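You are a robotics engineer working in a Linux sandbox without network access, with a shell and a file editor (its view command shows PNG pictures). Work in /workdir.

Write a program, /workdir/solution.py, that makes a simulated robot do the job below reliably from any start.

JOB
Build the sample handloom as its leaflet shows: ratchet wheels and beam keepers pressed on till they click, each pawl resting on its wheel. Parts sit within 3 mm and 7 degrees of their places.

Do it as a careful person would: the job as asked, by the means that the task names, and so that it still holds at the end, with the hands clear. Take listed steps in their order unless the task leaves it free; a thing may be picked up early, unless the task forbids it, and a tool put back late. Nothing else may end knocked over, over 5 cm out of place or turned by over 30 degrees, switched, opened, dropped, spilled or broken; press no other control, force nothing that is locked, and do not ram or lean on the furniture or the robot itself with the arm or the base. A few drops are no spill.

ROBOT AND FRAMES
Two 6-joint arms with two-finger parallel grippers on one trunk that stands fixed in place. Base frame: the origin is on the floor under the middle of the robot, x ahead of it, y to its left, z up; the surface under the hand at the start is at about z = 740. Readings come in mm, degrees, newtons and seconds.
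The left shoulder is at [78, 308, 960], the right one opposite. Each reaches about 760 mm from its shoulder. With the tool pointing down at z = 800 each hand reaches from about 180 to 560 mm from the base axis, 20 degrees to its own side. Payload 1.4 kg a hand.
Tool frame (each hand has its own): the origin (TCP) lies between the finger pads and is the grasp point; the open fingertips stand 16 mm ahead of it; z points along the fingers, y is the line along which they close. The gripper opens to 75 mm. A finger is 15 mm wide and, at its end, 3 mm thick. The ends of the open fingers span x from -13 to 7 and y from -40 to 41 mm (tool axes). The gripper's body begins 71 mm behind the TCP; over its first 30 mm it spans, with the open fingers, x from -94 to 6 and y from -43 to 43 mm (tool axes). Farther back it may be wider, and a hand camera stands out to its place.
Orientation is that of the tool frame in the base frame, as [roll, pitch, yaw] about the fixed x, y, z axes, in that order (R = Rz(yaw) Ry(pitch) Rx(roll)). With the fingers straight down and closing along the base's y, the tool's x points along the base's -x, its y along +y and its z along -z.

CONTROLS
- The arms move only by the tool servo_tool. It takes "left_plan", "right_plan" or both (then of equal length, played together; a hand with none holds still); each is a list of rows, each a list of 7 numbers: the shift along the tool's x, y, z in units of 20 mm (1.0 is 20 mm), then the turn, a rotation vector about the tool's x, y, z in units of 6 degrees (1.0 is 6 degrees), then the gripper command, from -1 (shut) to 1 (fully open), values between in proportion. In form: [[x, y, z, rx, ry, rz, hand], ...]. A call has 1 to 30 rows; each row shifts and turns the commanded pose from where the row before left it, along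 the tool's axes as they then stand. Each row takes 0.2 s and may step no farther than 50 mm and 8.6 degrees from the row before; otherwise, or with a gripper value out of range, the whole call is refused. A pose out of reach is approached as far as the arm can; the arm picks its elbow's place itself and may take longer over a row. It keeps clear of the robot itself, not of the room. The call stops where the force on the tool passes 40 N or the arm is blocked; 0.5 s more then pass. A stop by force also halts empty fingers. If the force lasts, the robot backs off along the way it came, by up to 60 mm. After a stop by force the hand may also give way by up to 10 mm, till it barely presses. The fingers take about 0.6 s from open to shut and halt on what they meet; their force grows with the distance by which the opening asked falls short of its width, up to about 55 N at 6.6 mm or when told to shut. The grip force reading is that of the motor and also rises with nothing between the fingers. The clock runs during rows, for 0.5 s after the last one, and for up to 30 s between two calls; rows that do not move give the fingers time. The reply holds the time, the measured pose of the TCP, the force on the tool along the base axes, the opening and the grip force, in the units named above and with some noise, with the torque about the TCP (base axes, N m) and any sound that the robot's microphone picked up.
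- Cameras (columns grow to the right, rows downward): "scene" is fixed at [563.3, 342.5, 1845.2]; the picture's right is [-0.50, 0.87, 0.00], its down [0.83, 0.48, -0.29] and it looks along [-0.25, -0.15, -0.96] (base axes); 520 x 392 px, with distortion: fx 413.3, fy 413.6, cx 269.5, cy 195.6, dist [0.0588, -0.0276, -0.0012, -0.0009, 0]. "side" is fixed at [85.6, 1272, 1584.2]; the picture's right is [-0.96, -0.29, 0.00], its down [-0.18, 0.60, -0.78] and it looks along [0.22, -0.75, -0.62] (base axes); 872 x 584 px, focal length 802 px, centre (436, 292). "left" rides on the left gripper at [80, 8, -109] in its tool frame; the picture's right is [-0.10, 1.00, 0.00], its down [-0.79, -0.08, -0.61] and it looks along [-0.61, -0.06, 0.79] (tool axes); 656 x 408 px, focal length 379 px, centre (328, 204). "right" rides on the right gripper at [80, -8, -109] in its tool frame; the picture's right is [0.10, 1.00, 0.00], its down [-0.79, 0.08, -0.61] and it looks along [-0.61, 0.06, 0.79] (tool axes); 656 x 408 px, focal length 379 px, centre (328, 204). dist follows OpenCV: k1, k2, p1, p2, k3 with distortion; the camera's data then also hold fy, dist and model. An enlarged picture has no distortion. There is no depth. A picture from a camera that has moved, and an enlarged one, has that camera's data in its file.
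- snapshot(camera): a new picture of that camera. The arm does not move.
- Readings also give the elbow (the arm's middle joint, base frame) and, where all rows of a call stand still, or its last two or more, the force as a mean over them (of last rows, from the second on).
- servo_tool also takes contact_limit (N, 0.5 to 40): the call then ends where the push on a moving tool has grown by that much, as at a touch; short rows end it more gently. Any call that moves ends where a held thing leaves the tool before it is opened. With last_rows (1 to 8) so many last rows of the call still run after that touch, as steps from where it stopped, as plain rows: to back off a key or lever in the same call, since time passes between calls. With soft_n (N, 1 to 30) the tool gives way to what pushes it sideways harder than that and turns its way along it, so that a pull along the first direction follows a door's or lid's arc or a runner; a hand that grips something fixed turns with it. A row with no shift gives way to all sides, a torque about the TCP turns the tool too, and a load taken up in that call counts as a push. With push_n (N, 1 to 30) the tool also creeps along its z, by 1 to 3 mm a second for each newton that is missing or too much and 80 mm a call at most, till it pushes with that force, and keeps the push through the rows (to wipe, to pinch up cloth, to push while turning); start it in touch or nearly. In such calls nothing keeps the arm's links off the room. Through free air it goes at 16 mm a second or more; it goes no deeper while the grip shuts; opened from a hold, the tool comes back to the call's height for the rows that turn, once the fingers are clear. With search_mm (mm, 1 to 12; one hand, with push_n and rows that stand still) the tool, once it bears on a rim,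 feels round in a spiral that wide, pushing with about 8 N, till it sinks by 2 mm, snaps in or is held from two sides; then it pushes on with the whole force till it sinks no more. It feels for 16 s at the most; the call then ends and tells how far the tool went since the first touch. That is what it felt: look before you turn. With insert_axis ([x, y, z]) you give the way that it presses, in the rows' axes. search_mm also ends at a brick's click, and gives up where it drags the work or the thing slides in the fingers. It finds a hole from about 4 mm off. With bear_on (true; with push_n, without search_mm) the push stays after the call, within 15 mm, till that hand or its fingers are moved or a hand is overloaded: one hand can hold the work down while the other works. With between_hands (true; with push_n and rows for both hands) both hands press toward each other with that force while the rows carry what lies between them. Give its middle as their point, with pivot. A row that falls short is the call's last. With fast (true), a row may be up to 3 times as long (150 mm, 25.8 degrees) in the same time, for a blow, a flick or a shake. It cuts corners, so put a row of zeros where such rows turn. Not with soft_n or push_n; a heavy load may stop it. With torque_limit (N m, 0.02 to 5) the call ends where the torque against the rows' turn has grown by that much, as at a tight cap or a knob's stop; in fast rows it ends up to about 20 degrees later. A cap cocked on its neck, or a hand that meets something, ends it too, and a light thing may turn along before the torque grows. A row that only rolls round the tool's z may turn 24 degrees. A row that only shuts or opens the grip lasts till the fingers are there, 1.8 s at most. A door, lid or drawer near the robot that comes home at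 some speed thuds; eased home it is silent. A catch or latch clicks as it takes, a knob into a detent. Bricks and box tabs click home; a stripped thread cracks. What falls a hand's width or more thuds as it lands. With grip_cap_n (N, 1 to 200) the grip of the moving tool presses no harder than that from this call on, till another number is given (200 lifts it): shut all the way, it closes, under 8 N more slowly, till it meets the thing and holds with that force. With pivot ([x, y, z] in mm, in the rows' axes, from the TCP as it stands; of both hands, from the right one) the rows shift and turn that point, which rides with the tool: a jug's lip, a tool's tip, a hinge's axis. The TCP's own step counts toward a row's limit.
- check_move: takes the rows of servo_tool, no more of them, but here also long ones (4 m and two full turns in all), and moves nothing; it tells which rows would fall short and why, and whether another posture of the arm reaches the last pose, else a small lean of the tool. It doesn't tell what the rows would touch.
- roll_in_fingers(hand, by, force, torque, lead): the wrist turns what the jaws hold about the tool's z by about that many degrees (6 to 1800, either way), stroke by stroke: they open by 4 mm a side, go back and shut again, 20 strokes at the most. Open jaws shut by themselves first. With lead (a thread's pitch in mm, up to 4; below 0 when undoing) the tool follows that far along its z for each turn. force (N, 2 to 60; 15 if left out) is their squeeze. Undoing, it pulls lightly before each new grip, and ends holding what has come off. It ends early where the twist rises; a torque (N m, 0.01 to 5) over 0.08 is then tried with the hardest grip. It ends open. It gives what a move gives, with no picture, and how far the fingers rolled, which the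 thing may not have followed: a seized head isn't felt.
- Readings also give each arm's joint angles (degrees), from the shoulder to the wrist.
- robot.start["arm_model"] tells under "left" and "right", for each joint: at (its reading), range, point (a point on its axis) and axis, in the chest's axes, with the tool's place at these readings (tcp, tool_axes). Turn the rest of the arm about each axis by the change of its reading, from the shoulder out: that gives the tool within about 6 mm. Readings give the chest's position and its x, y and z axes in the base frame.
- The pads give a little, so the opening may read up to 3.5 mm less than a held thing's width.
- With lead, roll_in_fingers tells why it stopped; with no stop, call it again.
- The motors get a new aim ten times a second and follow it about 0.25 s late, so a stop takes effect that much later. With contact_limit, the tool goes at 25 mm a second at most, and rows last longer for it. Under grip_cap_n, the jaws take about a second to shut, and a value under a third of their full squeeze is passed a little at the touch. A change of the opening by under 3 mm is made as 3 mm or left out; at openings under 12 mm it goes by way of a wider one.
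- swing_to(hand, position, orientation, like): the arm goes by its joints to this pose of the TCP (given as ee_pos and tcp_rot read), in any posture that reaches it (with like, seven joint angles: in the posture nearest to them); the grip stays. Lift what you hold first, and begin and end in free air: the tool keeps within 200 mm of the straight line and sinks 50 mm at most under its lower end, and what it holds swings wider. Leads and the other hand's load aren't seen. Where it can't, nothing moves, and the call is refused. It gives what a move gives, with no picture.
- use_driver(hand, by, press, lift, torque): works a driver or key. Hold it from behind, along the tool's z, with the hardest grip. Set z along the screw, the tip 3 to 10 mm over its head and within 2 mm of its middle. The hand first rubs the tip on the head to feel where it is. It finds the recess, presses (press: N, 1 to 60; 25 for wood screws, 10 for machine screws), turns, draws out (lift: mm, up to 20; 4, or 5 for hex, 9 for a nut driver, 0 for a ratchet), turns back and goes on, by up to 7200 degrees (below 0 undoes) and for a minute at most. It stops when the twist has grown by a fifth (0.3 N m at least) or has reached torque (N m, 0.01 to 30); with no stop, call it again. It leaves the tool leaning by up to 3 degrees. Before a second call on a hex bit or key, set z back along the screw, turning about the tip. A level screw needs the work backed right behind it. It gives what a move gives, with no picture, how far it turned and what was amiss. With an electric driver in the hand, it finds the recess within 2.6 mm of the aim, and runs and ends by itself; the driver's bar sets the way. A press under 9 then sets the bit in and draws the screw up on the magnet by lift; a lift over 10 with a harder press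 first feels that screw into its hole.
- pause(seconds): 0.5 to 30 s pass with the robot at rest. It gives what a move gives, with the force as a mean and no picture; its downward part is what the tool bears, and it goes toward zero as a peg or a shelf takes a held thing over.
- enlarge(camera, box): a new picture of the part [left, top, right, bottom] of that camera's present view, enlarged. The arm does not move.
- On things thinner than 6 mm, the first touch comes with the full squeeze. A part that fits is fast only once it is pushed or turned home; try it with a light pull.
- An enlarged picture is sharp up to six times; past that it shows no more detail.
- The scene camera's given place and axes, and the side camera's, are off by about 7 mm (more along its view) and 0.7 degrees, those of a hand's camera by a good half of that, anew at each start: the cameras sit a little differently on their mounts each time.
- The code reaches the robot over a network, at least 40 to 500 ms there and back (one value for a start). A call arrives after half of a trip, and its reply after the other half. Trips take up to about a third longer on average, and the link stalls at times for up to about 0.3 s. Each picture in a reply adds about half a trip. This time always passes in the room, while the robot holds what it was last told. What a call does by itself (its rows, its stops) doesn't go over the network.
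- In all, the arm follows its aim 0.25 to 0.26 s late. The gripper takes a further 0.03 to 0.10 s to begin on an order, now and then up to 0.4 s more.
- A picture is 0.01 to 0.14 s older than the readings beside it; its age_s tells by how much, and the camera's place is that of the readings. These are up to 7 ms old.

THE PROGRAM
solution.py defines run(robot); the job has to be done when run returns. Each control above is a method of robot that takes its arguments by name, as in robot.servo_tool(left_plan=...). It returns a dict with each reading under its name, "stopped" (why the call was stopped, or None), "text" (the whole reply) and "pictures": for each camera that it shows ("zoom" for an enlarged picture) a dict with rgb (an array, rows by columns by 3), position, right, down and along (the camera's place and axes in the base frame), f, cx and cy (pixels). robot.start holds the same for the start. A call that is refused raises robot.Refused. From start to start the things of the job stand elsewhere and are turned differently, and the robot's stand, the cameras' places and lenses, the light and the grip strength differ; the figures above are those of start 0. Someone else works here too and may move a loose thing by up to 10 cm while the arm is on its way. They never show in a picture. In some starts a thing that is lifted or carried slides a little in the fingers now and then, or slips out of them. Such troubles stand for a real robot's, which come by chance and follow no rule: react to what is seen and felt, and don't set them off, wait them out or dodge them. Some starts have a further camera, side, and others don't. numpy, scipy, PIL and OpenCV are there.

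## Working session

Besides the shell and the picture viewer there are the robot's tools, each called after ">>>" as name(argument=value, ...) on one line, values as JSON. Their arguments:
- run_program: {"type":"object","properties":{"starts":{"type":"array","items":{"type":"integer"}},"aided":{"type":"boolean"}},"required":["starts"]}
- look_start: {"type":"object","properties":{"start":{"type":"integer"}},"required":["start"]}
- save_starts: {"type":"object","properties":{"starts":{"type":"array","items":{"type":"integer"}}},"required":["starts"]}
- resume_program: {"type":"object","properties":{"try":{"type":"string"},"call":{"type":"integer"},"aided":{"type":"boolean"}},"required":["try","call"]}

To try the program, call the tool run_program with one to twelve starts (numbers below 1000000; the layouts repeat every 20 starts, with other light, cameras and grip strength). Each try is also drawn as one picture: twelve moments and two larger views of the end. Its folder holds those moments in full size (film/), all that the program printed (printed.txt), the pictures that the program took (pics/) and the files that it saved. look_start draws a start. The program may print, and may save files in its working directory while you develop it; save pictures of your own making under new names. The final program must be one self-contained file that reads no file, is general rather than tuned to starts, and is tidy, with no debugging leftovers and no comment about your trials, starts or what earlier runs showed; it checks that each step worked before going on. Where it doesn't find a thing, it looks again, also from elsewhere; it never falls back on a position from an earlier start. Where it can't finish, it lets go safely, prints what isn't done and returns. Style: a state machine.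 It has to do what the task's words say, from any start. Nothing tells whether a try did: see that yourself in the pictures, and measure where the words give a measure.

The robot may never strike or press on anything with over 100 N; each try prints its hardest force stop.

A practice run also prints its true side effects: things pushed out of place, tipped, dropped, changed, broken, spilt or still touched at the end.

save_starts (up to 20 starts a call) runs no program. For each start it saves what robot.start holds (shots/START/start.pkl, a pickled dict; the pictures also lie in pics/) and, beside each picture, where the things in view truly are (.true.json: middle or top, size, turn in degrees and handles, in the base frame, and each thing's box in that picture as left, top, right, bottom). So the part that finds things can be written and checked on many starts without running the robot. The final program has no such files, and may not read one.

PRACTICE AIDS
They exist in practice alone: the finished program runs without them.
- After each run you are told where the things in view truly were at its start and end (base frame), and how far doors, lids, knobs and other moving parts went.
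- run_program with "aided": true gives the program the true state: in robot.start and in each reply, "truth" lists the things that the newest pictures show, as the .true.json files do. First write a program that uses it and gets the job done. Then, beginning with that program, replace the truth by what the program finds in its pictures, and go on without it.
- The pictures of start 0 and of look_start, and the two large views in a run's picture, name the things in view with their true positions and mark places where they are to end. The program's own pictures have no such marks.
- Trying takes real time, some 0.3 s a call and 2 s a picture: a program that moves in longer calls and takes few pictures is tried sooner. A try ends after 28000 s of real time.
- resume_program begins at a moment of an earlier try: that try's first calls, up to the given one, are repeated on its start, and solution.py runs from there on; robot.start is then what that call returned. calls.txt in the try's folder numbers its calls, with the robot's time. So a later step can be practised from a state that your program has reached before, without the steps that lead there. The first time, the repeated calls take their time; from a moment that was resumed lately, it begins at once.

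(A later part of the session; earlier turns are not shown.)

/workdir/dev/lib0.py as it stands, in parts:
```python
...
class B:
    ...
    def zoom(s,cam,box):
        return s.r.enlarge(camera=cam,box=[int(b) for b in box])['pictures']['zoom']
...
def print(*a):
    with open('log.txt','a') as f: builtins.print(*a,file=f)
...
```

```bash
cd /workdir; ls v | head -80; ls pics | head; python3 - <<'E'
from PIL import Image, ImageDraw
import glob
fs=sorted(glob.glob('runs/002_start1/pics/*zoom.png'))+sorted(glob.glob('runs/003_start1/pics/*zoom.png'))+sorted(glob.glob('runs/004_start1/pics/*zoom.png'))
print(len(fs))
fs=fs[:48]
W=Image.new('RGB',(8*240,6*180))
for i,f in enumerate(fs):
    im=Image.open(f); im.thumbnail((240,180)); W.paste(im,((i%8)*240,(i//8)*180)); ImageDraw.Draw(W).text(((i%8)*240+2,(i//8)*180+2),f[5:8]+' '+f.split('/')[-1][:3],fill='yellow')
W.save('/tmp/early.png')
E
```

```text
a.png
b.png
o1.txt
o2.txt
scenes0.png
scenes1.png
42
```

View /tmp/early.png

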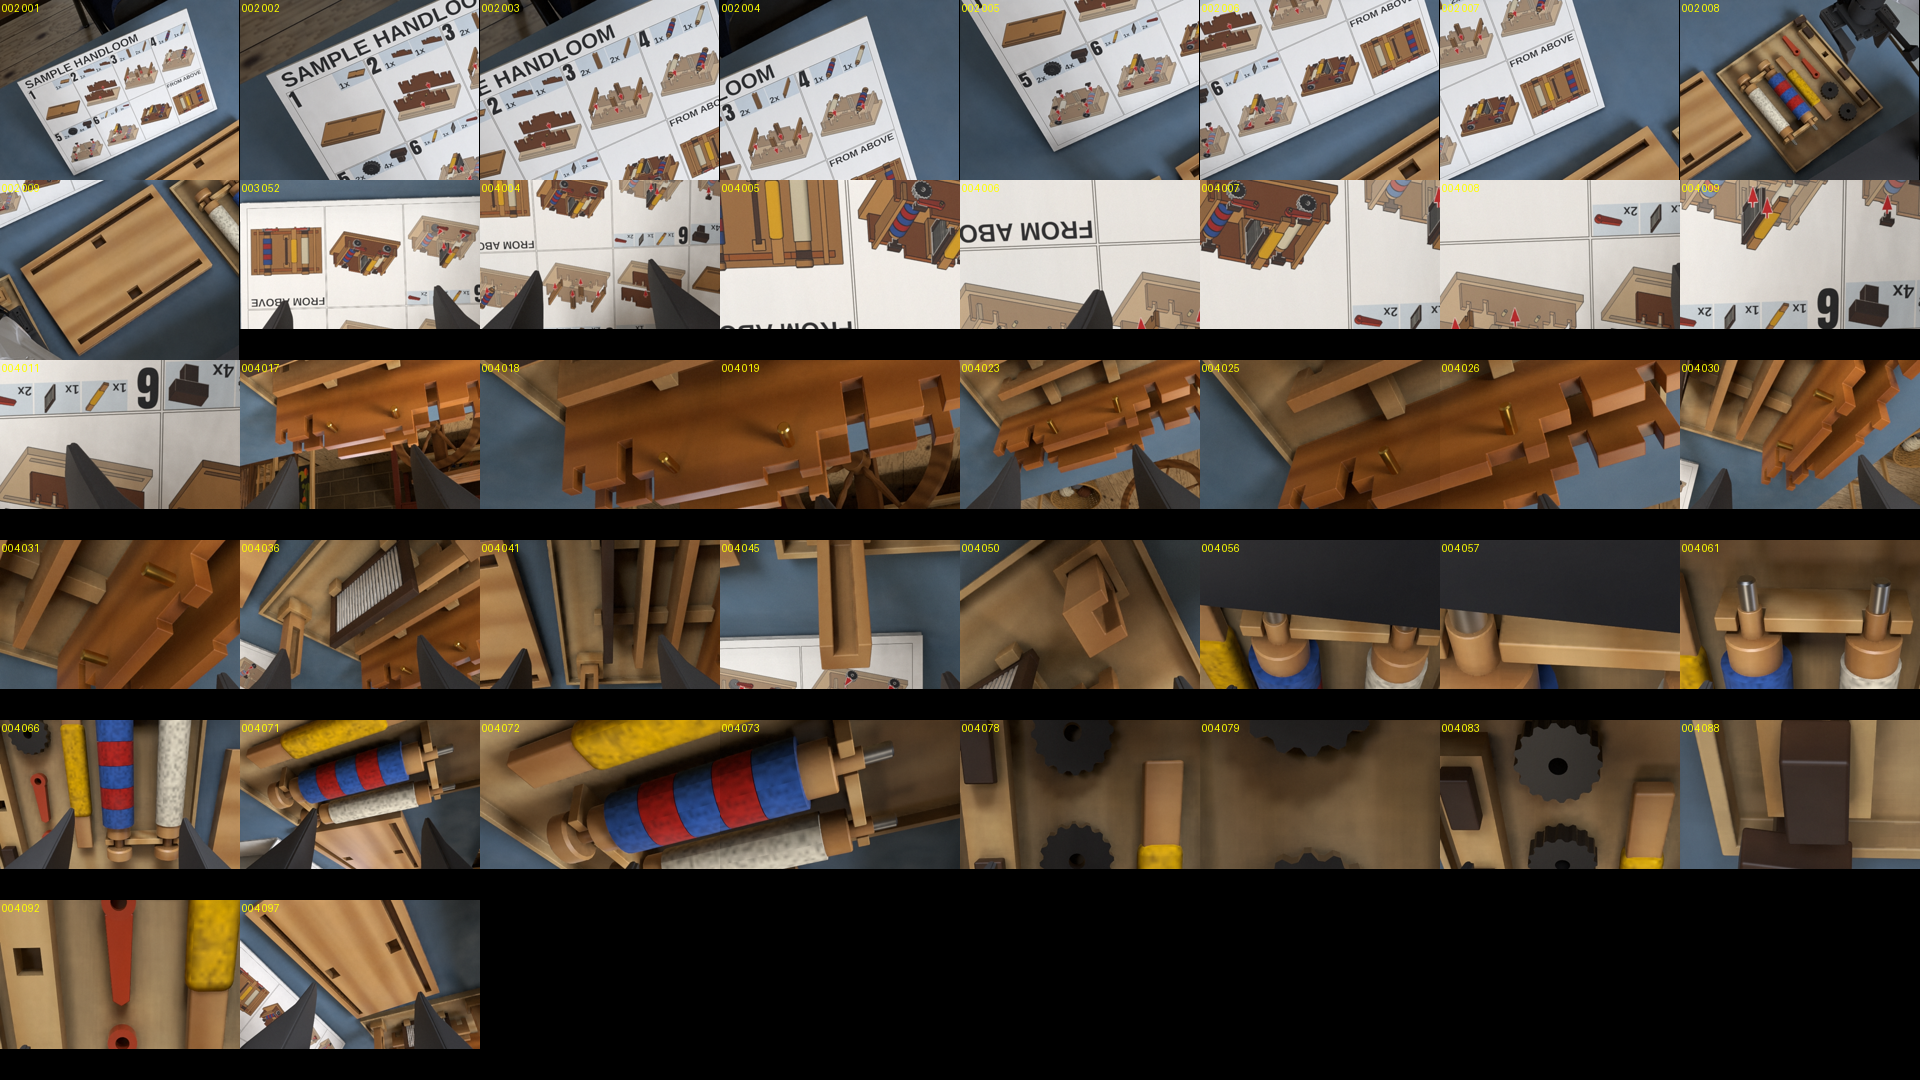

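```bash
cd /workdir && cmp solution.py runs/058_start208/solution.py && echo same-as-last-run && python3 -m py_compile solution.py && grep -nE "^(import|from) " solution.py; grep -niE "open\(|pickle|truth|debug|trial|start [0-9]|run [0-9]|TODO" solution.py; for d in runs/058_start*; do echo "== $d"; sort $d/printed.txt | uniq -c; done
```

```text
same-as-last-run
1:import contextlib
2:import functools
3:import itertools
4:import math
6:import cv2
7:import numpy as np
8:from scipy.optimize import least_squares
9:from scipy.spatial import ConvexHull
10:from scipy.spatial.transform import Rotation
== runs/058_start200
      2 Setback: the keeper is not where it was.
      1 The loom is built.
== runs/058_start203
      1 Setback: the fingers missed the keeper.
      1 Setback: the keeper is not where it was.
      1 The loom is built.
== runs/058_start204
      1 The loom is built.
== runs/058_start205
      1 The loom is built.
== runs/058_start208
      1 Setback: the keeper is not where it was.
      1 The loom is built.
== runs/058_start209
      2 Setback: the keeper is not where it was.
      1 The loom is built.
== runs/058_start211
      2 Setback: the keeper is not where it was.
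      1 Setback: the left arm was stopped: stopped in row 6 (left hand): the held thing left the tool; the commanded pose is now the measured one.
      1 The loom is built.
== runs/058_start212
      1 Setback: the keeper is not where it was.
      1 Setback: the left arm was stopped: stopped in row 1 (left hand): the force on the tool passed its limit at 43 N (the readings are from after the stop); the commanded pose is now the measured one.
      2 Setback: the left arm was stopped: stopped in row 4 (left hand): the held thing left the tool; the commanded pose is now the measured one.
      1 The loom is built.
== runs/058_start213
      2 Setback: the keeper is not where it was.
      1 The loom is built.
== runs/058_start214
      1 Setback: the keeper is not where it was.
      1 Setback: the pinned side is not where it was.
      1 The loom is built.
== runs/058_start216
      1 Setback: the keeper is not where it was.
      1 The loom is built.
== runs/058_start218
      1 Setback: the keeper is not where it was.
      1 The loom is built.
```

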